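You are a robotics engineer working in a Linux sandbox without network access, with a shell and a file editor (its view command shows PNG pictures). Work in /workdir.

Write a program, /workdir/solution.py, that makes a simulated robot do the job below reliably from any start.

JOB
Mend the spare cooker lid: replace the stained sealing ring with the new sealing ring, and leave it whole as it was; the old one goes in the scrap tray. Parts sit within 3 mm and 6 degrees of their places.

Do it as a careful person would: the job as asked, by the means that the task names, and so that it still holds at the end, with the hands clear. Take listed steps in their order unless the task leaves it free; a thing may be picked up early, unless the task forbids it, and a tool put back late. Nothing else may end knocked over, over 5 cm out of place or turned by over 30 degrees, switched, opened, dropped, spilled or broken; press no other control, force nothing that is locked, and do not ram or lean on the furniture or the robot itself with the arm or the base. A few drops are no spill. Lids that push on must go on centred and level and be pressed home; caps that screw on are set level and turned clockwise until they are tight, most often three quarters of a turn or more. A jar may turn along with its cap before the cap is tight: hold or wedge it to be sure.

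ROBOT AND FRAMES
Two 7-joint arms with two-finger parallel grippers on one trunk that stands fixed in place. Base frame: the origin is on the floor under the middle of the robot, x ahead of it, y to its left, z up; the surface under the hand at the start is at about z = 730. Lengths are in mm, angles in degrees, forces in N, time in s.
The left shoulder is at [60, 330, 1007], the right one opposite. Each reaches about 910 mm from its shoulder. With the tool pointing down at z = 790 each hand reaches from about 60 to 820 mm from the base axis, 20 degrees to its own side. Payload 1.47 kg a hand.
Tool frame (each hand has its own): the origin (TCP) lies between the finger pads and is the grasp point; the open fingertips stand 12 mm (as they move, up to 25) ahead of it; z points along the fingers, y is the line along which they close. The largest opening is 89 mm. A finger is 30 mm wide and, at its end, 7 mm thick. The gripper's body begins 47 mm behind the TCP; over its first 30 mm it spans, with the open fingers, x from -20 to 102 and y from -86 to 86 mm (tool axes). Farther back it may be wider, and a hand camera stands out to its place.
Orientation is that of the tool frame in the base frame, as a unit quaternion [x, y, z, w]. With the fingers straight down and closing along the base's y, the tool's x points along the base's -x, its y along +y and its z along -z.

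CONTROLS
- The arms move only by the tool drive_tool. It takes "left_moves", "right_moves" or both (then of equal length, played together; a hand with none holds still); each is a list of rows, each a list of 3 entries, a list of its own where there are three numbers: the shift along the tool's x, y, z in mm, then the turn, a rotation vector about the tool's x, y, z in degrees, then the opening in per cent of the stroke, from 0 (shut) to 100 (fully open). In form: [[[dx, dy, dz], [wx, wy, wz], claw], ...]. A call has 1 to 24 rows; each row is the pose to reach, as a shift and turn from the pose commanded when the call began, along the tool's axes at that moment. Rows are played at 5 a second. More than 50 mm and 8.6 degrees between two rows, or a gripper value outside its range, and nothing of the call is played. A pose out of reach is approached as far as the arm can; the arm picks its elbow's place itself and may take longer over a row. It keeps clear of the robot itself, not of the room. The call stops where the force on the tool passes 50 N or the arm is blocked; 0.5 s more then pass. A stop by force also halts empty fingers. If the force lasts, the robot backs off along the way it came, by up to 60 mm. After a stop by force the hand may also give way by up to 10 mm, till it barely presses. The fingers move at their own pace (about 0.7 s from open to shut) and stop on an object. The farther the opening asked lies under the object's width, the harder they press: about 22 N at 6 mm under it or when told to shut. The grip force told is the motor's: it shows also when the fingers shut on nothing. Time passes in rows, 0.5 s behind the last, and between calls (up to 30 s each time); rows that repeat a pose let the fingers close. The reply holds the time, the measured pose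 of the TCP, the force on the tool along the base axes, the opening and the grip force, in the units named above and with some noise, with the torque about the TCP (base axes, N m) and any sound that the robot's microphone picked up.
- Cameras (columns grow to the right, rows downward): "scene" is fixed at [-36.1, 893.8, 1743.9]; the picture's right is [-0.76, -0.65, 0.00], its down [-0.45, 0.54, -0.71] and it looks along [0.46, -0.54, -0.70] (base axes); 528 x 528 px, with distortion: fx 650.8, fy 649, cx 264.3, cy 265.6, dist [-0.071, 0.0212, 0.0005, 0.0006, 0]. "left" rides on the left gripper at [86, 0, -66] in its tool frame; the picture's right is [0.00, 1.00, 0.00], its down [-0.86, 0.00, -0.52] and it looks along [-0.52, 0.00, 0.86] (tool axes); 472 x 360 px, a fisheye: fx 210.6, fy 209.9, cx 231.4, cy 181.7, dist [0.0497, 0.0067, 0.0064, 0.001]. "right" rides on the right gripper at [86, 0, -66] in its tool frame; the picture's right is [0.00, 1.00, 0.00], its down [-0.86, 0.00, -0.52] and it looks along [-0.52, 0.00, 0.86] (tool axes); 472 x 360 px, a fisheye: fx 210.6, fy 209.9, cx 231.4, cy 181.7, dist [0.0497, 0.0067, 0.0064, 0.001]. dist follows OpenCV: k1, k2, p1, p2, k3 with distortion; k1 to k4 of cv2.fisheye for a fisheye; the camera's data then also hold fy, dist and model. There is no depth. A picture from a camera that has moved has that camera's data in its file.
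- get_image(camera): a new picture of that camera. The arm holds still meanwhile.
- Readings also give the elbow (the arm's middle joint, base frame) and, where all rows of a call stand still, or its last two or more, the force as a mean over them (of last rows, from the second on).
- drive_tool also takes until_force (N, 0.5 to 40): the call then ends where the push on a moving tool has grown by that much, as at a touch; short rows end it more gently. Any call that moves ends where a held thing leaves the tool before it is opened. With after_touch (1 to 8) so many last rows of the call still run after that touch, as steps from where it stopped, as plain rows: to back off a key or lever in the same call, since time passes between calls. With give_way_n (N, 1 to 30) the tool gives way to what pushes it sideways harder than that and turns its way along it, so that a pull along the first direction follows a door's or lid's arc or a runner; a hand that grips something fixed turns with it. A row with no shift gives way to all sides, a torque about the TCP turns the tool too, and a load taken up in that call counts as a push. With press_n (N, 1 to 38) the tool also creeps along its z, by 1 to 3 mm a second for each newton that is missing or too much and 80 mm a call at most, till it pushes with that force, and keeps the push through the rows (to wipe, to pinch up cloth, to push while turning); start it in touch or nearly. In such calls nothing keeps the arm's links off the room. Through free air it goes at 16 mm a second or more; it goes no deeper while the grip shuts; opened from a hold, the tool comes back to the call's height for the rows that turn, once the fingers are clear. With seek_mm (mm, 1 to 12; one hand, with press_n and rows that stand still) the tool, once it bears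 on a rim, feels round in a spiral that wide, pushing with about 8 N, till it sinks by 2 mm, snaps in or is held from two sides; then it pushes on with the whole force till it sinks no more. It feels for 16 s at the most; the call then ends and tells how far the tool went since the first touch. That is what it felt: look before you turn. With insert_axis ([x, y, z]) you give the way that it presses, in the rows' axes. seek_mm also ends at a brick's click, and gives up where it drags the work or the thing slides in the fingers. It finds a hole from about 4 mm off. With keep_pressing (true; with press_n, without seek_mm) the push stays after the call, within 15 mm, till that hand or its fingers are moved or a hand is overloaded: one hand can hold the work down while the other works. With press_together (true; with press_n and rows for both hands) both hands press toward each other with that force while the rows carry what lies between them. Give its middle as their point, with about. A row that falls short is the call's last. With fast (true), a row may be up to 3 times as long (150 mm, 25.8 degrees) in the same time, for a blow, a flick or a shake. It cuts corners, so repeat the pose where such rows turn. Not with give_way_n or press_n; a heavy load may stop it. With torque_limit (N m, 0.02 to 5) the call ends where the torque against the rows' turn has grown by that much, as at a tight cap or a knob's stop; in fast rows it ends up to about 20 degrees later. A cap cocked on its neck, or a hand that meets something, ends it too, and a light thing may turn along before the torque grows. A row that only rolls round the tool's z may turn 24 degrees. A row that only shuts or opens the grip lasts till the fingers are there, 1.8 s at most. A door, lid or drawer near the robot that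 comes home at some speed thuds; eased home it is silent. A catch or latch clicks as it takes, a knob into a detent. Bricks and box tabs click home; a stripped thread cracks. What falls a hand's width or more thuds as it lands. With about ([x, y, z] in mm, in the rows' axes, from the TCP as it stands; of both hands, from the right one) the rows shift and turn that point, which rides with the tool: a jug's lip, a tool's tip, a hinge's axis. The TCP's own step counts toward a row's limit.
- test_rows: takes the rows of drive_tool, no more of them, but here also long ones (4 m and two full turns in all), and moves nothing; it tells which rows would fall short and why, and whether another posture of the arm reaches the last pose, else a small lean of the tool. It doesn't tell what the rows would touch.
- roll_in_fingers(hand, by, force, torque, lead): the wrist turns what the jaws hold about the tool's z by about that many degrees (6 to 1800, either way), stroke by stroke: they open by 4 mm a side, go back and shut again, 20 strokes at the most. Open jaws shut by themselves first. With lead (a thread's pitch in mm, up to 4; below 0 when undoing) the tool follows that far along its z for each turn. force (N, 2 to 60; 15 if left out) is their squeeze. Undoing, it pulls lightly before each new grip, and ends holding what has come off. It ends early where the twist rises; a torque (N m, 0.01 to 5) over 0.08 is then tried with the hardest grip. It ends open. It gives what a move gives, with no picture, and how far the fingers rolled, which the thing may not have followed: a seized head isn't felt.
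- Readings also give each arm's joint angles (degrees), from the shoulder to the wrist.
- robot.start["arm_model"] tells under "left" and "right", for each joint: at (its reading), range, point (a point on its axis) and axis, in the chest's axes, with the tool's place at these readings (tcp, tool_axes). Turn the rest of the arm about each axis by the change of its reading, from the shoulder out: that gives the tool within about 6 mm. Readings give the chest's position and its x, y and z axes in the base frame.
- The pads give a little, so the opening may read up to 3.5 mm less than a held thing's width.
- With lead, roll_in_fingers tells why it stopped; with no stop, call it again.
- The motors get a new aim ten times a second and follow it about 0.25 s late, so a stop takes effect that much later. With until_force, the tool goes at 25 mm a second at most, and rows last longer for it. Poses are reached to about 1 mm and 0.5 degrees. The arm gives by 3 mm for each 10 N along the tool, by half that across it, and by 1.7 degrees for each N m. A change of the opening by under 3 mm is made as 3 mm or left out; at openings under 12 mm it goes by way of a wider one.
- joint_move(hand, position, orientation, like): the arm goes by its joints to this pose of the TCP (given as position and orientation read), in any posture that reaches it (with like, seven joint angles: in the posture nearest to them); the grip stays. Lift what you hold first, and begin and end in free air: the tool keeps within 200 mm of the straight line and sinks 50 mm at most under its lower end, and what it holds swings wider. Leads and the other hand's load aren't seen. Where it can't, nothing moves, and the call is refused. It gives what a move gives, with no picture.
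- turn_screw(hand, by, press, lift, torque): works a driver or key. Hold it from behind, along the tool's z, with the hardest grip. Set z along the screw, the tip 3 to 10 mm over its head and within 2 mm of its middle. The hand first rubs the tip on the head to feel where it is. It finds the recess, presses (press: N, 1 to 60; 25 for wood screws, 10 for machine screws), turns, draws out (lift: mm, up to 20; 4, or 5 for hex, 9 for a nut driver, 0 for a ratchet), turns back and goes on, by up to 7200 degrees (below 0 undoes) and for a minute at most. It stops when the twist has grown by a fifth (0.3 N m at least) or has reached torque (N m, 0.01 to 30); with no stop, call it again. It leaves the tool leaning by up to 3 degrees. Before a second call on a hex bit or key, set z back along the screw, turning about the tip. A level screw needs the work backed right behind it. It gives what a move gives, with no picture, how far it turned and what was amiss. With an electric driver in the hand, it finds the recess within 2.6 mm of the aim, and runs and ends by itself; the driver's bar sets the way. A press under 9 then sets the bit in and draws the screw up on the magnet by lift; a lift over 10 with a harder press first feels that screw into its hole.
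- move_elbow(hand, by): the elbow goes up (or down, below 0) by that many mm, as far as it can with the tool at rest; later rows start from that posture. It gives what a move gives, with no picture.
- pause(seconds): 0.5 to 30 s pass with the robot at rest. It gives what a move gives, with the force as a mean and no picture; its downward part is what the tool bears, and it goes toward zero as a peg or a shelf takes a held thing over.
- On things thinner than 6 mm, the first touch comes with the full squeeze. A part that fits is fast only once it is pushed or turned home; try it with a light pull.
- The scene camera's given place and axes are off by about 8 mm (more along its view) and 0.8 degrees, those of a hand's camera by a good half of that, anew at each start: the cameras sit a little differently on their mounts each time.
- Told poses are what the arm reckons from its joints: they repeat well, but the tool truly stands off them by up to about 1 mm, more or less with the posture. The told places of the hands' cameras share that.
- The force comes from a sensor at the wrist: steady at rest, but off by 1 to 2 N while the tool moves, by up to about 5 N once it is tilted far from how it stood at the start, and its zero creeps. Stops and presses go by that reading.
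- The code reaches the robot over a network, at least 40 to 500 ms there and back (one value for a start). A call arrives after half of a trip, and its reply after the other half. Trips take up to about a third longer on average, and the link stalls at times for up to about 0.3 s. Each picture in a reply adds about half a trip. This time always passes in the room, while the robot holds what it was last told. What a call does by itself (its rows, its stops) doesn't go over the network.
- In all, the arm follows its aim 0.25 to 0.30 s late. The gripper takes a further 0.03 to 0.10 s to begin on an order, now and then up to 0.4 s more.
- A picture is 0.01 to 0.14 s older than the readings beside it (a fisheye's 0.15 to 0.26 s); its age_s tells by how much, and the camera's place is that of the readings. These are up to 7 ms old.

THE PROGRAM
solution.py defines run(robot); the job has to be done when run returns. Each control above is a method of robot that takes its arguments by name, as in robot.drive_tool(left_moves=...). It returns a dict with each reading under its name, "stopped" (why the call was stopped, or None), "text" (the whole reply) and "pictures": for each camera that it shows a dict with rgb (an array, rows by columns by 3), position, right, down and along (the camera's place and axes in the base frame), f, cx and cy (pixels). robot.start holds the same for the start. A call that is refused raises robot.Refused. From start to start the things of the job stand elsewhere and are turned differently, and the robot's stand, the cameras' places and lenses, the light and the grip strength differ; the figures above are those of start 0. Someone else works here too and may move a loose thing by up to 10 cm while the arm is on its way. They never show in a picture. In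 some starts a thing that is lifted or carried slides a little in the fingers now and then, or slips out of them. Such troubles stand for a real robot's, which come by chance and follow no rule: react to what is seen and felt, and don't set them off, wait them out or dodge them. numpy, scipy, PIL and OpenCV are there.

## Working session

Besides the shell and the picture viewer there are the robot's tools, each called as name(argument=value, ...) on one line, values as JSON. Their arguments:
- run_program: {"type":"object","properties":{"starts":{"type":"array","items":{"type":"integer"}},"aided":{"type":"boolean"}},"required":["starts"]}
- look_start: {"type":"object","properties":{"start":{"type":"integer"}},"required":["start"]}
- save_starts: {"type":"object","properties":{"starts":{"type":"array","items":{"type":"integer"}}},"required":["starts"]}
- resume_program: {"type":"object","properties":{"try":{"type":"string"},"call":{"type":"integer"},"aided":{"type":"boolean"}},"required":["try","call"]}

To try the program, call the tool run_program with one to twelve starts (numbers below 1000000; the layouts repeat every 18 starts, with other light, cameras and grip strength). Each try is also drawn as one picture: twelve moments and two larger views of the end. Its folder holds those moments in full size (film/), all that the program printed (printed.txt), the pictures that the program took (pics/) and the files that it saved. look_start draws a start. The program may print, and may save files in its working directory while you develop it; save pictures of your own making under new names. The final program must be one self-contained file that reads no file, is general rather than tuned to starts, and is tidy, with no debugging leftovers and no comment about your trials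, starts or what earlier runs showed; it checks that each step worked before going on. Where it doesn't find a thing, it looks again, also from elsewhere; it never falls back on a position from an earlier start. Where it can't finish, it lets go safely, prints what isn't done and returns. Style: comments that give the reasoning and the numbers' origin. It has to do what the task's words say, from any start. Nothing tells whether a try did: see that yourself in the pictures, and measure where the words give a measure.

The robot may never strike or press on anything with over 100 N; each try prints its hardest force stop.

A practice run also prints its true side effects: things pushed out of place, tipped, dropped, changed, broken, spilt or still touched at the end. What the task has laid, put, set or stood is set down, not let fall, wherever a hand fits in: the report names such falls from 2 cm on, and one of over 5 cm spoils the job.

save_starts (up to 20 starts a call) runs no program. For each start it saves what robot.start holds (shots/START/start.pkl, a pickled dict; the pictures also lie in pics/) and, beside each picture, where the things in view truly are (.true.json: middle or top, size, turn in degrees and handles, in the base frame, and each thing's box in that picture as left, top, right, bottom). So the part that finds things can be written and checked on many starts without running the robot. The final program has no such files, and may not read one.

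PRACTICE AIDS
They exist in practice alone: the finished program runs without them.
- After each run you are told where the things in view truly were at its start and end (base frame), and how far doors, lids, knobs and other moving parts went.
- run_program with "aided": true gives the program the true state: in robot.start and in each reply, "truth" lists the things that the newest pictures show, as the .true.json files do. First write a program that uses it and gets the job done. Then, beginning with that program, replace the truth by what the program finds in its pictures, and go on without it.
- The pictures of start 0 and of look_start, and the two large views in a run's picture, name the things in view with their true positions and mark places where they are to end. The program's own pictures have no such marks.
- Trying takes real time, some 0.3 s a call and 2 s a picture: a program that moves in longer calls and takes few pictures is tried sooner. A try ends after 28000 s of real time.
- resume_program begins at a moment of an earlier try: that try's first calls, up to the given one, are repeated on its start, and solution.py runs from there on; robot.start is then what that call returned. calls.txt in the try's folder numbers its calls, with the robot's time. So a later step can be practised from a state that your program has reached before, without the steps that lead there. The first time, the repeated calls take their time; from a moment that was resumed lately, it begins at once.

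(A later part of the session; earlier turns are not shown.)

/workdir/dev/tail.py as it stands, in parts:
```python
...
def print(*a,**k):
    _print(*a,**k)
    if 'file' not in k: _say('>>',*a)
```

run_program(starts=[100,101,102,103,104,105,106,107,108,109,110,111])

```text
start 100: the program ran to its end; ended at 434 s after 230 calls; force stops 0; side effects: none; picture: runs/035_start100/film.png
truly, at the start (base frame, mm): new sealing ring middle [477.0, 329.0, 738.0], turned -66.0 degrees; liner plate middle [600.0, 40.0, 814.0], turned -90.0 degrees; liner retaining cap middle [600.0, 40.0, 833.0], turned -90.0 degrees; vent shield middle [600.0, 96.0, 817.0], turned -90.0 degrees; float valve cap middle [640.0, 0.0, 815.0], turned -90.0 degrees; stained sealing ring middle [600.0, 40.0, 796.0], turned -90.0 degrees; scrap top [550.0, -255.0, 734.0], turned -89.0 degrees; spare cooker lid middle [600.0, 40.0, 787.0], turned -90.0 degrees; scrap tray middle [550.0, -255.0, 740.0], turned -89.0 degrees
truly, at the end (base frame, mm): new sealing ring middle [598.0, 40.0, 796.0], turned -66.0 degrees; liner plate middle [599.0, 40.0, 814.0], turned -90.0 degrees; liner retaining cap middle [598.0, 41.0, 833.0], turned -91.0 degrees; vent shield middle [598.0, 97.0, 817.0], turned -90.0 degrees; float valve cap middle [639.0, 1.0, 815.0], turned -95.0 degrees; stained sealing ring middle [551.0, -253.0, 742.0], turned -30.0 degrees; scrap top [550.0, -255.0, 734.0], turned -89.0 degrees
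The lid has its new ring and is whole again; the stained ring is in the scrap tray.

start 101: the program ran to its end; ended at 463 s after 243 calls; force stops 0; side effects: none; picture: runs/035_start101/film.png
truly, at the start (base frame, mm): new sealing ring middle [623.0, 304.0, 738.0], turned 56.0 degrees; liner plate middle [650.0, -10.0, 814.0], turned -90.0 degrees; liner retaining cap middle [650.0, -10.0, 833.0], turned -90.0 degrees; vent shield middle [650.0, 46.0, 817.0], turned -90.0 degrees; float valve cap middle [690.0, -50.0, 815.0], turned -90.0 degrees; stained sealing ring middle [650.0, -10.0, 796.0], turned -90.0 degrees; scrap top [584.0, -309.0, 734.0], turned -61.0 degrees; spare cooker lid middle [650.0, -10.0, 787.0], turned -90.0 degrees; scrap tray middle [584.0, -309.0, 740.0], turned -61.0 degrees
truly, at the end (base frame, mm): new sealing ring middle [648.0, -9.0, 796.0], turned 57.0 degrees; liner plate middle [649.0, -9.0, 814.0], turned -90.0 degrees; liner retaining cap middle [649.0, -9.0, 833.0], turned -90.0 degrees; vent shield middle [649.0, 47.0, 817.0], turned -90.0 degrees; float valve cap middle [689.0, -49.0, 815.0], turned -95.0 degrees; stained sealing ring middle [586.0, -311.0, 742.0], turned -62.0 degrees; scrap top [584.0, -309.0, 734.0], turned -61.0 degrees
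The lid has its new ring and is whole again; the stained ring is in the scrap tray.

start 102: the program ran to its end; ended at 419 s after 230 calls; force stops 0; side effects: none; picture: runs/035_start102/film.png
truly, at the start (base frame, mm): new sealing ring middle [586.0, 318.0, 738.0], turned 67.0 degrees; liner plate middle [600.0, 40.0, 814.0], turned -90.0 degrees; liner retaining cap middle [600.0, 40.0, 833.0], turned -90.0 degrees; vent shield middle [600.0, 96.0, 817.0], turned -90.0 degrees; float valve cap middle [640.0, 0.0, 815.0], turned -90.0 degrees; stained sealing ring middle [600.0, 40.0, 796.0], turned -90.0 degrees; scrap top [515.0, -245.0, 734.0], turned -91.0 degrees; spare cooker lid middle [600.0, 40.0, 787.0], turned -90.0 degrees; scrap tray middle [515.0, -245.0, 740.0], turned -91.0 degrees
truly, at the end (base frame, mm): new sealing ring middle [598.0, 41.0, 796.0], turned 68.0 degrees; liner plate middle [599.0, 40.0, 814.0], turned -90.0 degrees; liner retaining cap middle [599.0, 40.0, 833.0], turned -90.0 degrees; vent shield middle [599.0, 96.0, 817.0], turned -90.0 degrees; float valve cap middle [639.0, 0.0, 815.0], turned -92.0 degrees; stained sealing ring middle [515.0, -243.0, 742.0], turned 0.0 degrees; scrap top [515.0, -245.0, 734.0], turned -91.0 degrees
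The lid has its new ring and is whole again; the stained ring is in the scrap tray.

start 103: the program ran to its end; ended at 468 s after 235 calls; force stops 0; side effects: none; picture: runs/035_start103/film.png
truly, at the start (base frame, mm): new sealing ring middle [524.0, 314.0, 738.0], turned -60.0 degrees; liner plate middle [600.0, -10.0, 814.0], turned -90.0 degrees; liner retaining cap middle [600.0, -10.0, 833.0], turned -90.0 degrees; vent shield middle [600.0, 46.0, 817.0], turned -90.0 degrees; float valve cap middle [640.0, -50.0, 815.0], turned -90.0 degrees; stained sealing ring middle [600.0, -10.0, 796.0], turned -90.0 degrees; scrap top [587.0, -283.0, 734.0], turned -82.0 degrees; spare cooker lid middle [600.0, -10.0, 787.0], turned -90.0 degrees
truly, at the end (base frame, mm): new sealing ring middle [598.0, -11.0, 796.0], turned -58.0 degrees; liner plate middle [599.0, -11.0, 814.0], turned -89.0 degrees; liner retaining cap middle [599.0, -10.0, 833.0], turned -80.0 degrees; vent shield middle [598.0, 46.0, 817.0], turned -86.0 degrees; float valve cap middle [639.0, -50.0, 815.0], turned -87.0 degrees; stained sealing ring middle [589.0, -285.0, 742.0], turned 9.0 degrees; scrap top [587.0, -283.0, 734.0], turned -82.0 degrees
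The lid has its new ring and is whole again; the stained ring is in the scrap tray.

start 104: the program ran to its end; ended at 459 s after 227 calls; force stops 0; side effects: none; picture: runs/035_start104/film.png
truly, at the start (base frame, mm): new sealing ring middle [437.0, 282.0, 738.0], turned 59.0 degrees; liner plate middle [550.0, -10.0, 814.0], turned -90.0 degrees; liner retaining cap middle [550.0, -10.0, 833.0], turned -90.0 degrees; vent shield middle [550.0, 46.0, 817.0], turned -90.0 degrees; float valve cap middle [590.0, -50.0, 815.0], turned -90.0 degrees; stained sealing ring middle [550.0, -10.0, 796.0], turned -90.0 degrees; scrap top [449.0, -278.0, 734.0], turned -90.0 degrees; spare cooker lid middle [550.0, -10.0, 787.0], turned -90.0 degrees; scrap tray middle [449.0, -278.0, 740.0], turned -90.0 degrees
truly, at the end (base frame, mm): new sealing ring middle [549.0, -11.0, 796.0], turned 59.0 degrees; liner plate middle [549.0, -11.0, 814.0], turned -90.0 degrees; liner retaining cap middle [549.0, -11.0, 833.0], turned -91.0 degrees; vent shield middle [549.0, 45.0, 817.0], turned -100.0 degrees; float valve cap middle [589.0, -51.0, 815.0], turned -91.0 degrees; stained sealing ring middle [451.0, -276.0, 742.0], turned -91.0 degrees; scrap top [449.0, -278.0, 734.0], turned -90.0 degrees
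The lid has its new ring and is whole again; the stained ring is in the scrap tray.

start 105: the program ran to its end; ended at 485 s after 243 calls; force stops 0; side effects: none; picture: runs/035_start105/film.png
truly, at the start (base frame, mm): new sealing ring middle [614.0, 411.0, 738.0], turned 104.0 degrees; liner plate middle [700.0, 90.0, 814.0], turned -90.0 degrees; liner retaining cap middle [700.0, 90.0, 833.0], turned -90.0 degrees; vent shield middle [700.0, 146.0, 817.0], turned -90.0 degrees; float valve cap middle [740.0, 50.0, 815.0], turned -90.0 degrees; stained sealing ring middle [700.0, 90.0, 796.0], turned -90.0 degrees; scrap top [712.0, -200.0, 734.0], turned -80.0 degrees; spare cooker lid middle [700.0, 90.0, 787.0], turned -90.0 degrees; scrap tray middle [712.0, -200.0, 740.0], turned -80.0 degrees
truly, at the end (base frame, mm): new sealing ring middle [698.0, 91.0, 796.0], turned 104.0 degrees; liner plate middle [699.0, 90.0, 814.0], turned -90.0 degrees; liner retaining cap middle [699.0, 91.0, 833.0], turned -90.0 degrees; vent shield middle [698.0, 147.0, 817.0], turned -91.0 degrees; float valve cap middle [739.0, 51.0, 815.0], turned -90.0 degrees; stained sealing ring middle [712.0, -201.0, 742.0], turned -79.0 degrees; scrap top [712.0, -200.0, 734.0], turned -80.0 degrees
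The lid has its new ring and is whole again; the stained ring is in the scrap tray.

start 106: the program ran to its end; ended at 472 s after 233 calls; force stops 0; side effects: none; picture: runs/035_start106/film.png
truly, at the start (base frame, mm): new sealing ring middle [600.0, 266.0, 738.0], turned -54.0 degrees; liner plate middle [550.0, -60.0, 814.0], turned -90.0 degrees; liner retaining cap middle [550.0, -60.0, 833.0], turned -90.0 degrees; vent shield middle [550.0, -4.0, 817.0], turned -90.0 degrees; float valve cap middle [590.0, -100.0, 815.0], turned -90.0 degrees; stained sealing ring middle [550.0, -60.0, 796.0], turned -90.0 degrees; scrap top [550.0, -354.0, 734.0], turned -102.0 degrees; spare cooker lid middle [550.0, -60.0, 787.0], turned -90.0 degrees; scrap tray middle [550.0, -354.0, 740.0], turned -102.0 degrees
truly, at the end (base frame, mm): new sealing ring middle [549.0, -60.0, 796.0], turned -54.0 degrees; liner plate middle [550.0, -60.0, 814.0], turned -89.0 degrees; liner retaining cap middle [549.0, -60.0, 833.0], turned -86.0 degrees; vent shield middle [549.0, -4.0, 817.0], turned -88.0 degrees; float valve cap middle [589.0, -100.0, 815.0], turned -86.0 degrees; stained sealing ring middle [551.0, -352.0, 742.0], turned -103.0 degrees; scrap top [550.0, -354.0, 734.0], turned -102.0 degrees
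The lid has its new ring and is whole again; the stained ring is in the scrap tray.

start 107: the program ran to its end; ended at 448 s after 239 calls; force stops 0; side effects: none; picture: runs/035_start107/film.png
truly, at the start (base frame, mm): new sealing ring middle [592.0, 391.0, 738.0], turned 179.0 degrees; liner plate middle [650.0, 90.0, 814.0], turned -90.0 degrees; liner retaining cap middle [650.0, 90.0, 833.0], turned -90.0 degrees; vent shield middle [650.0, 146.0, 817.0], turned -90.0 degrees; float valve cap middle [690.0, 50.0, 815.0], turned -90.0 degrees; stained sealing ring middle [650.0, 90.0, 796.0], turned -90.0 degrees; scrap top [692.0, -221.0, 734.0], turned -103.0 degrees; spare cooker lid middle [650.0, 90.0, 787.0], turned -90.0 degrees
truly, at the end (base frame, mm): new sealing ring middle [648.0, 90.0, 796.0], turned 179.0 degrees; liner plate middle [650.0, 90.0, 814.0], turned -90.0 degrees; liner retaining cap middle [649.0, 90.0, 833.0], turned -90.0 degrees; vent shield middle [649.0, 146.0, 817.0], turned -90.0 degrees; float valve cap middle [689.0, 50.0, 815.0], turned -89.0 degrees; stained sealing ring middle [692.0, -220.0, 742.0], turned -124.0 degrees; scrap top [692.0, -221.0, 734.0], turned -103.0 degrees
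The lid has its new ring and is whole again; the stained ring is in the scrap tray.

start 108: the program ran to its end; ended at 442 s after 238 calls; force stops 0; side effects: none; picture: runs/035_start108/film.png
truly, at the start (base frame, mm): new sealing ring middle [512.0, 322.0, 738.0], turned 60.0 degrees; liner plate middle [600.0, 40.0, 814.0], turned -90.0 degrees; liner retaining cap middle [600.0, 40.0, 833.0], turned -90.0 degrees; vent shield middle [600.0, 96.0, 817.0], turned -90.0 degrees; float valve cap middle [640.0, 0.0, 815.0], turned -90.0 degrees; stained sealing ring middle [600.0, 40.0, 796.0], turned -90.0 degrees; scrap top [625.0, -280.0, 734.0], turned -83.0 degrees; spare cooker lid middle [600.0, 40.0, 787.0], turned -90.0 degrees; scrap tray middle [625.0, -280.0, 740.0], turned -83.0 degrees
truly, at the end (base frame, mm): new sealing ring middle [598.0, 40.0, 796.0], turned 60.0 degrees; liner plate middle [599.0, 41.0, 814.0], turned -90.0 degrees; liner retaining cap middle [599.0, 41.0, 833.0], turned -90.0 degrees; vent shield middle [598.0, 97.0, 817.0], turned -93.0 degrees; float valve cap middle [639.0, 1.0, 815.0], turned -95.0 degrees; stained sealing ring middle [625.0, -283.0, 742.0], turned -83.0 degrees; scrap top [625.0, -280.0, 734.0], turned -83.0 degrees
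The lid has its new ring and is whole again; the stained ring is in the scrap tray.

start 109: the program ran to its end; ended at 452 s after 234 calls; force stops 0; side effects: none; picture: runs/035_start109/film.png
truly, at the start (base frame, mm): new sealing ring middle [689.0, 219.0, 738.0], turned -68.0 degrees; liner plate middle [700.0, -60.0, 814.0], turned -90.0 degrees; liner retaining cap middle [700.0, -60.0, 833.0], turned -90.0 degrees; vent shield middle [700.0, -4.0, 817.0], turned -90.0 degrees; float valve cap middle [740.0, -100.0, 815.0], turned -90.0 degrees; stained sealing ring middle [700.0, -60.0, 796.0], turned -90.0 degrees; scrap top [640.0, -350.0, 734.0], turned -98.0 degrees; scrap tray middle [640.0, -350.0, 740.0], turned -98.0 degrees; spare cooker lid middle [700.0, -60.0, 787.0], turned -90.0 degrees
truly, at the end (base frame, mm): new sealing ring middle [700.0, -60.0, 796.0], turned -67.0 degrees; liner plate middle [700.0, -60.0, 814.0], turned -90.0 degrees; liner retaining cap middle [699.0, -60.0, 833.0], turned -90.0 degrees; vent shield middle [699.0, -4.0, 817.0], turned -85.0 degrees; float valve cap middle [739.0, -100.0, 815.0], turned -89.0 degrees; stained sealing ring middle [642.0, -348.0, 742.0], turned -97.0 degrees; scrap top [640.0, -350.0, 734.0], turned -98.0 degrees
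The lid has its new ring and is whole again; the stained ring is in the scrap tray.

start 110: the program ran to its end; ended at 492 s after 253 calls; force stops 0; side effects: none; picture: runs/035_start110/film.png
truly, at the start (base frame, mm): new sealing ring middle [631.0, 294.0, 738.0], turned 117.0 degrees; liner plate middle [650.0, -60.0, 814.0], turned -90.0 degrees; liner retaining cap middle [650.0, -60.0, 833.0], turned -90.0 degrees; vent shield middle [650.0, -4.0, 817.0], turned -90.0 degrees; float valve cap middle [690.0, -100.0, 815.0], turned -90.0 degrees; stained sealing ring middle [650.0, -60.0, 796.0], turned -90.0 degrees; scrap top [587.0, -329.0, 734.0], turned -89.0 degrees; scrap tray middle [587.0, -329.0, 740.0], turned -89.0 degrees; spare cooker lid middle [650.0, -60.0, 787.0], turned -90.0 degrees
truly, at the end (base frame, mm): new sealing ring middle [650.0, -60.0, 796.0], turned 117.0 degrees; liner plate middle [650.0, -61.0, 814.0], turned -90.0 degrees; liner retaining cap middle [649.0, -60.0, 833.0], turned -90.0 degrees; vent shield middle [649.0, -4.0, 817.0], turned -90.0 degrees; float valve cap middle [689.0, -100.0, 815.0], turned -84.0 degrees; stained sealing ring middle [587.0, -331.0, 742.0], turned 2.0 degrees; scrap top [587.0, -329.0, 734.0], turned -89.0 degrees
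new ring: the new ring is not where it was; trying again
The lid has its new ring and is whole again; the stained ring is in the scrap tray.

start 111: the program ran to its end; ended at 438 s after 238 calls; force stops 0; side effects: none; picture: runs/035_start111/film.png
truly, at the start (base frame, mm): new sealing ring middle [582.0, 326.0, 738.0], turned 45.0 degrees; liner plate middle [600.0, 40.0, 814.0], turned -90.0 degrees; liner retaining cap middle [600.0, 40.0, 833.0], turned -90.0 degrees; vent shield middle [600.0, 96.0, 817.0], turned -90.0 degrees; float valve cap middle [640.0, 0.0, 815.0], turned -90.0 degrees; stained sealing ring middle [600.0, 40.0, 796.0], turned -90.0 degrees; scrap top [660.0, -247.0, 734.0], turned -88.0 degrees; spare cooker lid middle [600.0, 40.0, 787.0], turned -90.0 degrees; scrap tray middle [660.0, -247.0, 740.0], turned -88.0 degrees
truly, at the end (base frame, mm): new sealing ring middle [598.0, 41.0, 796.0], turned 44.0 degrees; liner plate middle [599.0, 41.0, 814.0], turned -90.0 degrees; liner retaining cap middle [599.0, 41.0, 833.0], turned -91.0 degrees; vent shield middle [599.0, 97.0, 817.0], turned -89.0 degrees; float valve cap middle [639.0, 1.0, 815.0], turned -99.0 degrees; stained sealing ring middle [659.0, -246.0, 742.0], turned -79.0 degrees; scrap top [660.0, -247.0, 734.0], turned -88.0 degrees
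The lid has its new ring and is whole again; the stained ring is in the scrap tray.
```

View /workdir/runs/035_start110/film.png

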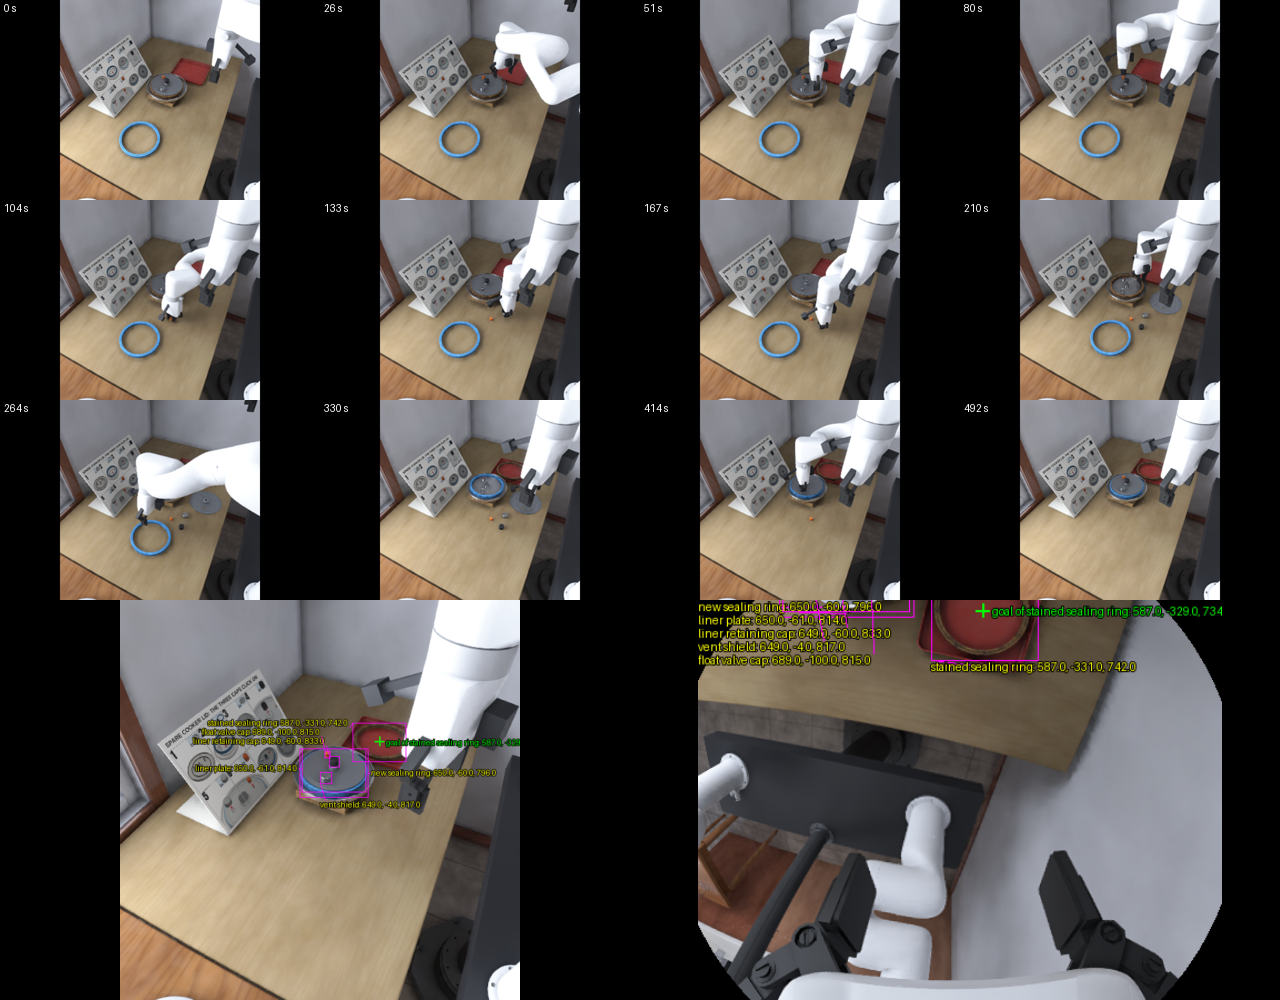

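```bash
cd /workdir; ls runs/035_start110 runs/035_start110/film; cat runs/035_start110/printed.txt; tail -5 runs/035_start110/calls.txt
```

```text
runs/035_start110:
calls.txt
film
film.png
pics
printed.txt
solution.py

runs/035_start110/film:
00_0s.png
01_26s.png
02_51s.png
03_80s.png
04_104s.png
05_133s.png
06_167s.png
07_210s.png
08_264s.png
09_330s.png
10_414s.png
11_492s.png
new ring: the new ring is not where it was; trying again
The lid has its new ring and is whole again; the stained ring is in the scrap tray.
249 486.4 s drive_tool
250 486.6 s get_image
251 489.3 s drive_tool
252 491.2 s drive_tool
253 492.1 s joint_move
```

run_program(starts=[212,213,214,215,216,217,218,219,220,221,222,223])

```text
start 212: the program ran to its end; ended at 492 s after 238 calls; force stops 0; side effects: none; picture: runs/036_start212/film.png
truly, at the start (base frame, mm): new sealing ring middle [437.0, 282.0, 738.0], turned 59.0 degrees; liner plate middle [550.0, -10.0, 814.0], turned -90.0 degrees; liner retaining cap middle [550.0, -10.0, 833.0], turned -90.0 degrees; vent shield middle [550.0, 46.0, 817.0], turned -90.0 degrees; float valve cap middle [590.0, -50.0, 815.0], turned -90.0 degrees; stained sealing ring middle [550.0, -10.0, 796.0], turned -90.0 degrees; scrap top [449.0, -278.0, 734.0], turned -90.0 degrees; spare cooker lid middle [550.0, -10.0, 787.0], turned -90.0 degrees; scrap tray middle [449.0, -278.0, 740.0], turned -90.0 degrees; leaflet middle [822.0, 45.0, 863.0], turned -97.0 degrees
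truly, at the end (base frame, mm): new sealing ring middle [549.0, -11.0, 796.0], turned 59.0 degrees; liner plate middle [548.0, -10.0, 814.0], turned -89.0 degrees; liner retaining cap middle [549.0, -11.0, 833.0], turned -91.0 degrees; vent shield middle [549.0, 45.0, 817.0], turned -90.0 degrees; float valve cap middle [589.0, -51.0, 815.0], turned -88.0 degrees; stained sealing ring middle [452.0, -279.0, 742.0], turned -2.0 degrees; scrap top [449.0, -278.0, 734.0], turned -90.0 degrees
The lid has its new ring and is whole again; the stained ring is in the scrap tray.

start 213: the program ran to its end; ended at 494 s after 244 calls; force stops 0; side effects: none; picture: runs/036_start213/film.png
truly, at the start (base frame, mm): new sealing ring middle [614.0, 411.0, 738.0], turned 104.0 degrees; liner plate middle [700.0, 90.0, 814.0], turned -90.0 degrees; liner retaining cap middle [700.0, 90.0, 833.0], turned -90.0 degrees; vent shield middle [700.0, 146.0, 817.0], turned -90.0 degrees; float valve cap middle [740.0, 50.0, 815.0], turned -90.0 degrees; stained sealing ring middle [700.0, 90.0, 796.0], turned -90.0 degrees; scrap top [712.0, -200.0, 734.0], turned -80.0 degrees; spare cooker lid middle [700.0, 90.0, 787.0], turned -90.0 degrees
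truly, at the end (base frame, mm): new sealing ring middle [699.0, 91.0, 796.0], turned 105.0 degrees; liner plate middle [699.0, 91.0, 814.0], turned -90.0 degrees; liner retaining cap middle [699.0, 91.0, 833.0], turned -90.0 degrees; vent shield middle [699.0, 147.0, 817.0], turned -91.0 degrees; float valve cap middle [739.0, 51.0, 815.0], turned -87.0 degrees; stained sealing ring middle [711.0, -200.0, 742.0], turned -80.0 degrees; scrap top [712.0, -200.0, 734.0], turned -80.0 degrees
The lid has its new ring and is whole again; the stained ring is in the scrap tray.

start 214: the program ran to its end; ended at 427 s after 236 calls; force stops 0; side effects: none; picture: runs/036_start214/film.png
truly, at the start (base frame, mm): new sealing ring middle [601.0, 266.0, 738.0], turned -55.0 degrees; liner plate middle [550.0, -60.0, 814.0], turned -90.0 degrees; liner retaining cap middle [550.0, -60.0, 833.0], turned -90.0 degrees; vent shield middle [550.0, -4.0, 817.0], turned -90.0 degrees; float valve cap middle [590.0, -100.0, 815.0], turned -90.0 degrees; stained sealing ring middle [550.0, -60.0, 796.0], turned -90.0 degrees; scrap top [550.0, -354.0, 734.0], turned -102.0 degrees; spare cooker lid middle [550.0, -60.0, 787.0], turned -90.0 degrees
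truly, at the end (base frame, mm): new sealing ring middle [547.0, -61.0, 796.0], turned -55.0 degrees; liner plate middle [549.0, -60.0, 814.0], turned -90.0 degrees; liner retaining cap middle [549.0, -61.0, 833.0], turned -89.0 degrees; vent shield middle [549.0, -5.0, 817.0], turned -87.0 degrees; float valve cap middle [589.0, -101.0, 815.0], turned -89.0 degrees; stained sealing ring middle [548.0, -353.0, 742.0], turned -104.0 degrees; scrap top [550.0, -354.0, 734.0], turned -102.0 degrees
The lid has its new ring and is whole again; the stained ring is in the scrap tray.

start 215: the program ran to its end; ended at 452 s after 236 calls; force stops 0; side effects: none; picture: runs/036_start215/film.png
truly, at the start (base frame, mm): new sealing ring middle [592.0, 391.0, 738.0], turned 179.0 degrees; liner plate middle [650.0, 90.0, 814.0], turned -90.0 degrees; liner retaining cap middle [650.0, 90.0, 833.0], turned -90.0 degrees; vent shield middle [650.0, 146.0, 817.0], turned -90.0 degrees; float valve cap middle [690.0, 50.0, 815.0], turned -90.0 degrees; stained sealing ring middle [650.0, 90.0, 796.0], turned -90.0 degrees; scrap top [692.0, -221.0, 734.0], turned -103.0 degrees; spare cooker lid middle [650.0, 90.0, 787.0], turned -90.0 degrees; scrap tray middle [692.0, -221.0, 740.0], turned -103.0 degrees
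truly, at the end (base frame, mm): new sealing ring middle [649.0, 91.0, 796.0], turned -180.0 degrees; liner plate middle [649.0, 91.0, 814.0], turned -90.0 degrees; liner retaining cap middle [649.0, 90.0, 833.0], turned -90.0 degrees; vent shield middle [649.0, 146.0, 817.0], turned -91.0 degrees; float valve cap middle [689.0, 51.0, 815.0], turned -89.0 degrees; stained sealing ring middle [692.0, -220.0, 742.0], turned -132.0 degrees; scrap top [692.0, -221.0, 734.0], turned -103.0 degrees
The lid has its new ring and is whole again; the stained ring is in the scrap tray.

start 216: the program ran to its end; ended at 523 s after 261 calls; force stops 0; side effects: none; picture: runs/036_start216/film.png
truly, at the start (base frame, mm): new sealing ring middle [512.0, 322.0, 738.0], turned 60.0 degrees; liner plate middle [600.0, 40.0, 814.0], turned -90.0 degrees; liner retaining cap middle [600.0, 40.0, 833.0], turned -90.0 degrees; vent shield middle [600.0, 96.0, 817.0], turned -90.0 degrees; float valve cap middle [640.0, 0.0, 815.0], turned -90.0 degrees; stained sealing ring middle [600.0, 40.0, 796.0], turned -90.0 degrees; scrap top [625.0, -281.0, 734.0], turned -83.0 degrees; spare cooker lid middle [600.0, 40.0, 787.0], turned -90.0 degrees; scrap tray middle [625.0, -281.0, 740.0], turned -83.0 degrees
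truly, at the end (base frame, mm): new sealing ring middle [598.0, 40.0, 796.0], turned 60.0 degrees; liner plate middle [599.0, 41.0, 814.0], turned -89.0 degrees; liner retaining cap middle [599.0, 41.0, 833.0], turned -91.0 degrees; vent shield middle [599.0, 97.0, 817.0], turned -98.0 degrees; float valve cap middle [639.0, 1.0, 815.0], turned -95.0 degrees; stained sealing ring middle [626.0, -278.0, 742.0], turned -83.0 degrees; scrap top [625.0, -281.0, 734.0], turned -83.0 degrees
liner plate: it is not in the hand; trying again
The lid has its new ring and is whole again; the stained ring is in the scrap tray.

start 217: the program ran to its end; ended at 452 s after 236 calls; force stops 0; side effects: none; picture: runs/036_start217/film.png
truly, at the start (base frame, mm): new sealing ring middle [689.0, 219.0, 738.0], turned -68.0 degrees; liner plate middle [700.0, -60.0, 814.0], turned -90.0 degrees; liner retaining cap middle [700.0, -60.0, 833.0], turned -90.0 degrees; vent shield middle [700.0, -4.0, 817.0], turned -90.0 degrees; float valve cap middle [740.0, -100.0, 815.0], turned -90.0 degrees; stained sealing ring middle [700.0, -60.0, 796.0], turned -90.0 degrees; scrap top [640.0, -350.0, 734.0], turned -98.0 degrees; scrap tray middle [640.0, -350.0, 740.0], turned -98.0 degrees
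truly, at the end (base frame, mm): new sealing ring middle [699.0, -61.0, 796.0], turned -68.0 degrees; liner plate middle [699.0, -61.0, 814.0], turned -89.0 degrees; liner retaining cap middle [699.0, -61.0, 833.0], turned -89.0 degrees; vent shield middle [698.0, -5.0, 817.0], turned -85.0 degrees; float valve cap middle [739.0, -101.0, 815.0], turned -89.0 degrees; stained sealing ring middle [640.0, -353.0, 742.0], turned -98.0 degrees; scrap top [640.0, -350.0, 734.0], turned -98.0 degrees
The lid has its new ring and is whole again; the stained ring is in the scrap tray.

start 218: the program ran to its end; ended at 521 s after 236 calls; force stops 0; side effects: none; picture: runs/036_start218/film.png
truly, at the start (base frame, mm): new sealing ring middle [631.0, 294.0, 738.0], turned 117.0 degrees; liner plate middle [650.0, -60.0, 814.0], turned -90.0 degrees; liner retaining cap middle [650.0, -60.0, 833.0], turned -90.0 degrees; vent shield middle [650.0, -4.0, 817.0], turned -90.0 degrees; float valve cap middle [690.0, -100.0, 815.0], turned -90.0 degrees; stained sealing ring middle [650.0, -60.0, 796.0], turned -90.0 degrees; scrap top [587.0, -329.0, 734.0], turned -89.0 degrees; scrap tray middle [587.0, -329.0, 740.0], turned -89.0 degrees; spare cooker lid middle [650.0, -60.0, 787.0], turned -90.0 degrees
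truly, at the end (base frame, mm): new sealing ring middle [649.0, -60.0, 796.0], turned 117.0 degrees; liner plate middle [649.0, -60.0, 814.0], turned -90.0 degrees; liner retaining cap middle [649.0, -60.0, 833.0], turned -90.0 degrees; vent shield middle [649.0, -4.0, 817.0], turned -86.0 degrees; float valve cap middle [689.0, -100.0, 815.0], turned -88.0 degrees; stained sealing ring middle [588.0, -331.0, 742.0], turned 2.0 degrees; scrap top [587.0, -329.0, 734.0], turned -89.0 degrees
The lid has its new ring and is whole again; the stained ring is in the scrap tray.

start 219: the program ran to its end; ended at 464 s after 238 calls; force stops 0; side effects: none; picture: runs/036_start219/film.png
truly, at the start (base frame, mm): new sealing ring middle [582.0, 326.0, 738.0], turned 45.0 degrees; liner plate middle [600.0, 40.0, 814.0], turned -90.0 degrees; liner retaining cap middle [600.0, 40.0, 833.0], turned -90.0 degrees; vent shield middle [600.0, 96.0, 817.0], turned -90.0 degrees; float valve cap middle [640.0, 0.0, 815.0], turned -90.0 degrees; stained sealing ring middle [600.0, 40.0, 796.0], turned -90.0 degrees; scrap top [660.0, -247.0, 734.0], turned -88.0 degrees; spare cooker lid middle [600.0, 40.0, 787.0], turned -90.0 degrees; scrap tray middle [660.0, -247.0, 740.0], turned -88.0 degrees
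truly, at the end (base frame, mm): new sealing ring middle [598.0, 40.0, 796.0], turned 45.0 degrees; liner plate middle [599.0, 41.0, 814.0], turned -90.0 degrees; liner retaining cap middle [599.0, 41.0, 833.0], turned -90.0 degrees; vent shield middle [599.0, 97.0, 817.0], turned -90.0 degrees; float valve cap middle [639.0, 1.0, 815.0], turned -92.0 degrees; stained sealing ring middle [661.0, -245.0, 742.0], turned -89.0 degrees; scrap top [660.0, -247.0, 734.0], turned -88.0 degrees
The lid has its new ring and is whole again; the stained ring is in the scrap tray.

start 220: the program ran to its end; ended at 502 s after 235 calls; force stops 0; side effects: none; picture: runs/036_start220/film.png
truly, at the start (base frame, mm): new sealing ring middle [483.0, 330.0, 738.0], turned -121.0 degrees; liner plate middle [550.0, -10.0, 814.0], turned -90.0 degrees; liner retaining cap middle [550.0, -10.0, 833.0], turned -90.0 degrees; vent shield middle [550.0, 46.0, 817.0], turned -90.0 degrees; float valve cap middle [590.0, -50.0, 815.0], turned -90.0 degrees; stained sealing ring middle [550.0, -10.0, 796.0], turned -90.0 degrees; scrap top [524.0, -322.0, 734.0], turned -111.0 degrees; spare cooker lid middle [550.0, -10.0, 787.0], turned -90.0 degrees; scrap tray middle [524.0, -322.0, 740.0], turned -111.0 degrees
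truly, at the end (base frame, mm): new sealing ring middle [548.0, -11.0, 796.0], turned -120.0 degrees; liner plate middle [549.0, -10.0, 814.0], turned -89.0 degrees; liner retaining cap middle [549.0, -10.0, 833.0], turned -90.0 degrees; vent shield middle [549.0, 46.0, 817.0], turned -88.0 degrees; float valve cap middle [589.0, -51.0, 815.0], turned -87.0 degrees; stained sealing ring middle [527.0, -321.0, 742.0], turned -112.0 degrees; scrap top [524.0, -322.0, 734.0], turned -111.0 degrees
The lid has its new ring and is whole again; the stained ring is in the scrap tray.

start 221: the program ran to its end; ended at 492 s after 236 calls; force stops 0; side effects: none; picture: runs/036_start221/film.png
truly, at the start (base frame, mm): new sealing ring middle [567.0, 293.0, 738.0], turned 20.0 degrees; liner plate middle [550.0, -10.0, 814.0], turned -90.0 degrees; liner retaining cap middle [550.0, -10.0, 833.0], turned -90.0 degrees; vent shield middle [550.0, 46.0, 817.0], turned -90.0 degrees; float valve cap middle [590.0, -50.0, 815.0], turned -90.0 degrees; stained sealing ring middle [550.0, -10.0, 796.0], turned -90.0 degrees; scrap top [633.0, -318.0, 734.0], turned -92.0 degrees; spare cooker lid middle [550.0, -10.0, 787.0], turned -90.0 degrees; scrap tray middle [633.0, -318.0, 740.0], turned -92.0 degrees
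truly, at the end (base frame, mm): new sealing ring middle [549.0, -11.0, 796.0], turned 21.0 degrees; liner plate middle [549.0, -11.0, 814.0], turned -89.0 degrees; liner retaining cap middle [549.0, -11.0, 833.0], turned -90.0 degrees; vent shield middle [548.0, 45.0, 817.0], turned -95.0 degrees; float valve cap middle [589.0, -51.0, 815.0], turned -91.0 degrees; stained sealing ring middle [635.0, -320.0, 742.0], turned -92.0 degrees; scrap top [633.0, -318.0, 734.0], turned -92.0 degrees
The lid has its new ring and is whole again; the stained ring is in the scrap tray.

start 222: the program ran to its end; ended at 488 s after 241 calls; force stops 0; side effects: none; picture: runs/036_start222/film.png
truly, at the start (base frame, mm): new sealing ring middle [569.0, 266.0, 738.0], turned -51.0 degrees; liner plate middle [600.0, -60.0, 814.0], turned -90.0 degrees; liner retaining cap middle [600.0, -60.0, 833.0], turned -90.0 degrees; vent shield middle [600.0, -4.0, 817.0], turned -90.0 degrees; float valve cap middle [640.0, -100.0, 815.0], turned -90.0 degrees; stained sealing ring middle [600.0, -60.0, 796.0], turned -90.0 degrees; scrap top [648.0, -337.0, 734.0], turned -83.0 degrees; spare cooker lid middle [600.0, -60.0, 787.0], turned -90.0 degrees; scrap tray middle [648.0, -337.0, 740.0], turned -83.0 degrees
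truly, at the end (base frame, mm): new sealing ring middle [598.0, -60.0, 796.0], turned -52.0 degrees; liner plate middle [600.0, -60.0, 814.0], turned -89.0 degrees; liner retaining cap middle [599.0, -60.0, 833.0], turned -90.0 degrees; vent shield middle [599.0, -4.0, 817.0], turned -90.0 degrees; float valve cap middle [639.0, -100.0, 815.0], turned -89.0 degrees; stained sealing ring middle [648.0, -336.0, 742.0], turned -83.0 degrees; scrap top [648.0, -337.0, 734.0], turned -83.0 degrees
liner plate: it is not in the hand; trying again
The lid has its new ring and is whole again; the stained ring is in the scrap tray.

start 223: the program ran to its end; ended at 508 s after 245 calls; force stops 0; side effects: none; picture: runs/036_start223/film.png
truly, at the start (base frame, mm): new sealing ring middle [655.0, 289.0, 738.0], turned -82.0 degrees; liner plate middle [650.0, -10.0, 814.0], turned -90.0 degrees; liner retaining cap middle [650.0, -10.0, 833.0], turned -90.0 degrees; vent shield middle [650.0, 46.0, 817.0], turned -90.0 degrees; float valve cap middle [690.0, -50.0, 815.0], turned -90.0 degrees; stained sealing ring middle [650.0, -10.0, 796.0], turned -90.0 degrees; scrap top [610.0, -276.0, 734.0], turned -86.0 degrees; scrap tray middle [610.0, -276.0, 740.0], turned -86.0 degrees; spare cooker lid middle [650.0, -10.0, 787.0], turned -90.0 degrees
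truly, at the end (base frame, mm): new sealing ring middle [649.0, -9.0, 796.0], turned -82.0 degrees; liner plate middle [649.0, -9.0, 814.0], turned -90.0 degrees; liner retaining cap middle [649.0, -9.0, 833.0], turned -90.0 degrees; vent shield middle [648.0, 47.0, 817.0], turned -90.0 degrees; float valve cap middle [689.0, -49.0, 815.0], turned -87.0 degrees; stained sealing ring middle [611.0, -277.0, 742.0], turned 4.0 degrees; scrap top [610.0, -276.0, 734.0], turned -86.0 degrees
The lid has its new ring and is whole again; the stained ring is in the scrap tray.
```

```bash
cd /workdir; python3 - <<'E'
import re,glob
for d in sorted(glob.glob('runs/034_*')):
    last={}
    out=[]
    for line in open(d+'/log.txt'):
        for k,y,t in re.findall(r'(vent|black|orange):[-\d,]+/(-?\d+)/(\d+)',line):
            y=int(y)
            if k in last and abs(y-last[k])>=3:
                w=line.split()
                out.append(f"{k}:{last[k]}>{y}@{w[3] if w[1]!='pic' else w[2]}")
            last[k]=y
    print(d[-7:],last,out[:8])
E
```

```text
start56 {'orange': -88, 'black': -89, 'vent': -89} []
start57 {'orange': -93, 'vent': -91, 'black': -90} []
start58 {'orange': -85, 'vent': -93, 'black': -90} ['vent:-90>-93@feel<push']
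start59 {'orange': -89, 'vent': -91, 'black': -78} ['black:-90>-78@hop<travel']
start60 {'orange': -88, 'vent': -89, 'black': -91} []
start61 {'orange': -90, 'vent': -108, 'black': -91} ['vent:-90>27@hop<travel', 'vent:28>34@hop<travel', 'vent:34>21@hop<travel', 'vent:21>-56@jaws<withdraw', 'vent:-54>-71@hop<travel', 'vent:-71>-108@hop<travel']
start62 {'orange': -89, 'vent': -90, 'black': -90} []
start63 {'orange': -88, 'vent': -90, 'black': -90} []
start64 {'orange': -92, 'vent': -90, 'black': -90} []
start65 {'orange': -92, 'vent': -90, 'black': -90} []
start66 {'orange': -93, 'black': -90, 'vent': -87} ['orange:-90>-93@hop<travel']
start67 {'orange': -87, 'black': -90, 'vent': -87} ['vent:-90>-87@feel<push']
```

```bash
cd /workdir; grep -n -E "black" runs/034_start59/log.txt | cut -c1-200 | sed -n 1,40p
```

```text
48:   top black 843.00 
109:   top black 842.90 
110:   plan black right twist=7>-13 lean=0 open=40 to=365,85,730
118:79 167s r unclick<take p=550.2,-10.1,858.7 f=0.0,0.0,-0.4 w=25.9 t=0 j7=-0 ey=-256 sp=33  heard: pop black:550,-10,839/-90/0
119:80 169s r take<take_off p=549.9,-10.3,877.9 f=0.0,0.3,-0.1 w=25.9 t=0 j7=-1 ey=-259 sp=32   black:550,-11,859/-90/0
120:81 174s r hop<travel p=365.7,85.5,774.8 f=0.4,-0.1,0.1 w=25.9 t=0 j7=24 ey=-218 sp=45   black:366,85,756/-90/0
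121:82 178s r feel<set_down p=365.9,86.1,759.2 f=0.2,-0.2,0.6 w=25.9 t=0 j7=25 ey=-212 sp=46 row 13 (right hand): TOUCH  black:366,86,740/-90/0
126:   confirm black q=1.00 err=0.3,0.1,0.0 dyaw=0.4 tilt=0.0/0
267:   plan black right twist=-13>7 lean=0 open=40 to=550,-11,823
270:   confirm black q=1.00 err=0.3,0.1,0.0 dyaw=0.4 tilt=0.0/0
274:192 394s r take<fit_on p=366.3,85.9,771.6 f=0.3,0.2,0.0 w=25.9 t=0 j7=21 ey=-208 sp=31   black:366,86,752/-90/0
276:   hold black True q=1.00 0.1,0.0,29.7 err=0.4,-0.1,-0.1 dyaw=0.4 tilt=0.0/0
277:194 399s r hop<travel p=537.4,-21.6,884.9 f=0.3,-0.2,-0.1 w=25.6 t=0 j7=-4 ey=-256 sp=18   black:537,-22,865/-78/0
278:195 pic fit_on<put_on black:537,-22,866/-78/0 
279:   hold black True q=1.00 -0.1,0.1,29.7 err=0.4,0.3,-0.8 dyaw=-11.6 tilt=0.0/0
281:196 402s r fit_on<put_on p=549.7,-10.1,869.6 f=0.2,0.0,-0.4 w=25.6 t=0 j7=-4 ey=-247 sp=19   black:550,-10,850/-78/0
282:197 406s r feel<fit_on p=550.0,-10.3,854.4 f=0.5,-0.3,0.4 w=25.6 t=0 j7=-3 ey=-245 sp=20 row 15 (right hand): TOUCH  black:550,-11,835/-78/0
283:198 409s r feel<push p=549.6,-10.3,853.1 f=0.7,0.2,0.1 w=25.6 t=0 j7=-3 ey=-245 sp=20 row 15 (right hand): TOUCH heard: snap plate:550,-11,814/-90/0 black:550,-11,833/-78/0 lid:550,-11,787/-90/0
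290:   top black 843.00 proud=0.10
336:237 488s r feel<push p=588.3,-50.3,837.9 f=2.4,0.6,0.8 w=15.7 t=1 j7=-36 ey=-260 sp=27 row 13 (right hand): TOUCH  new:549,-11,796/21/0 black:549,-11,833/-78/0 vent:549,45,817/-91/0 orange:588,-51
```

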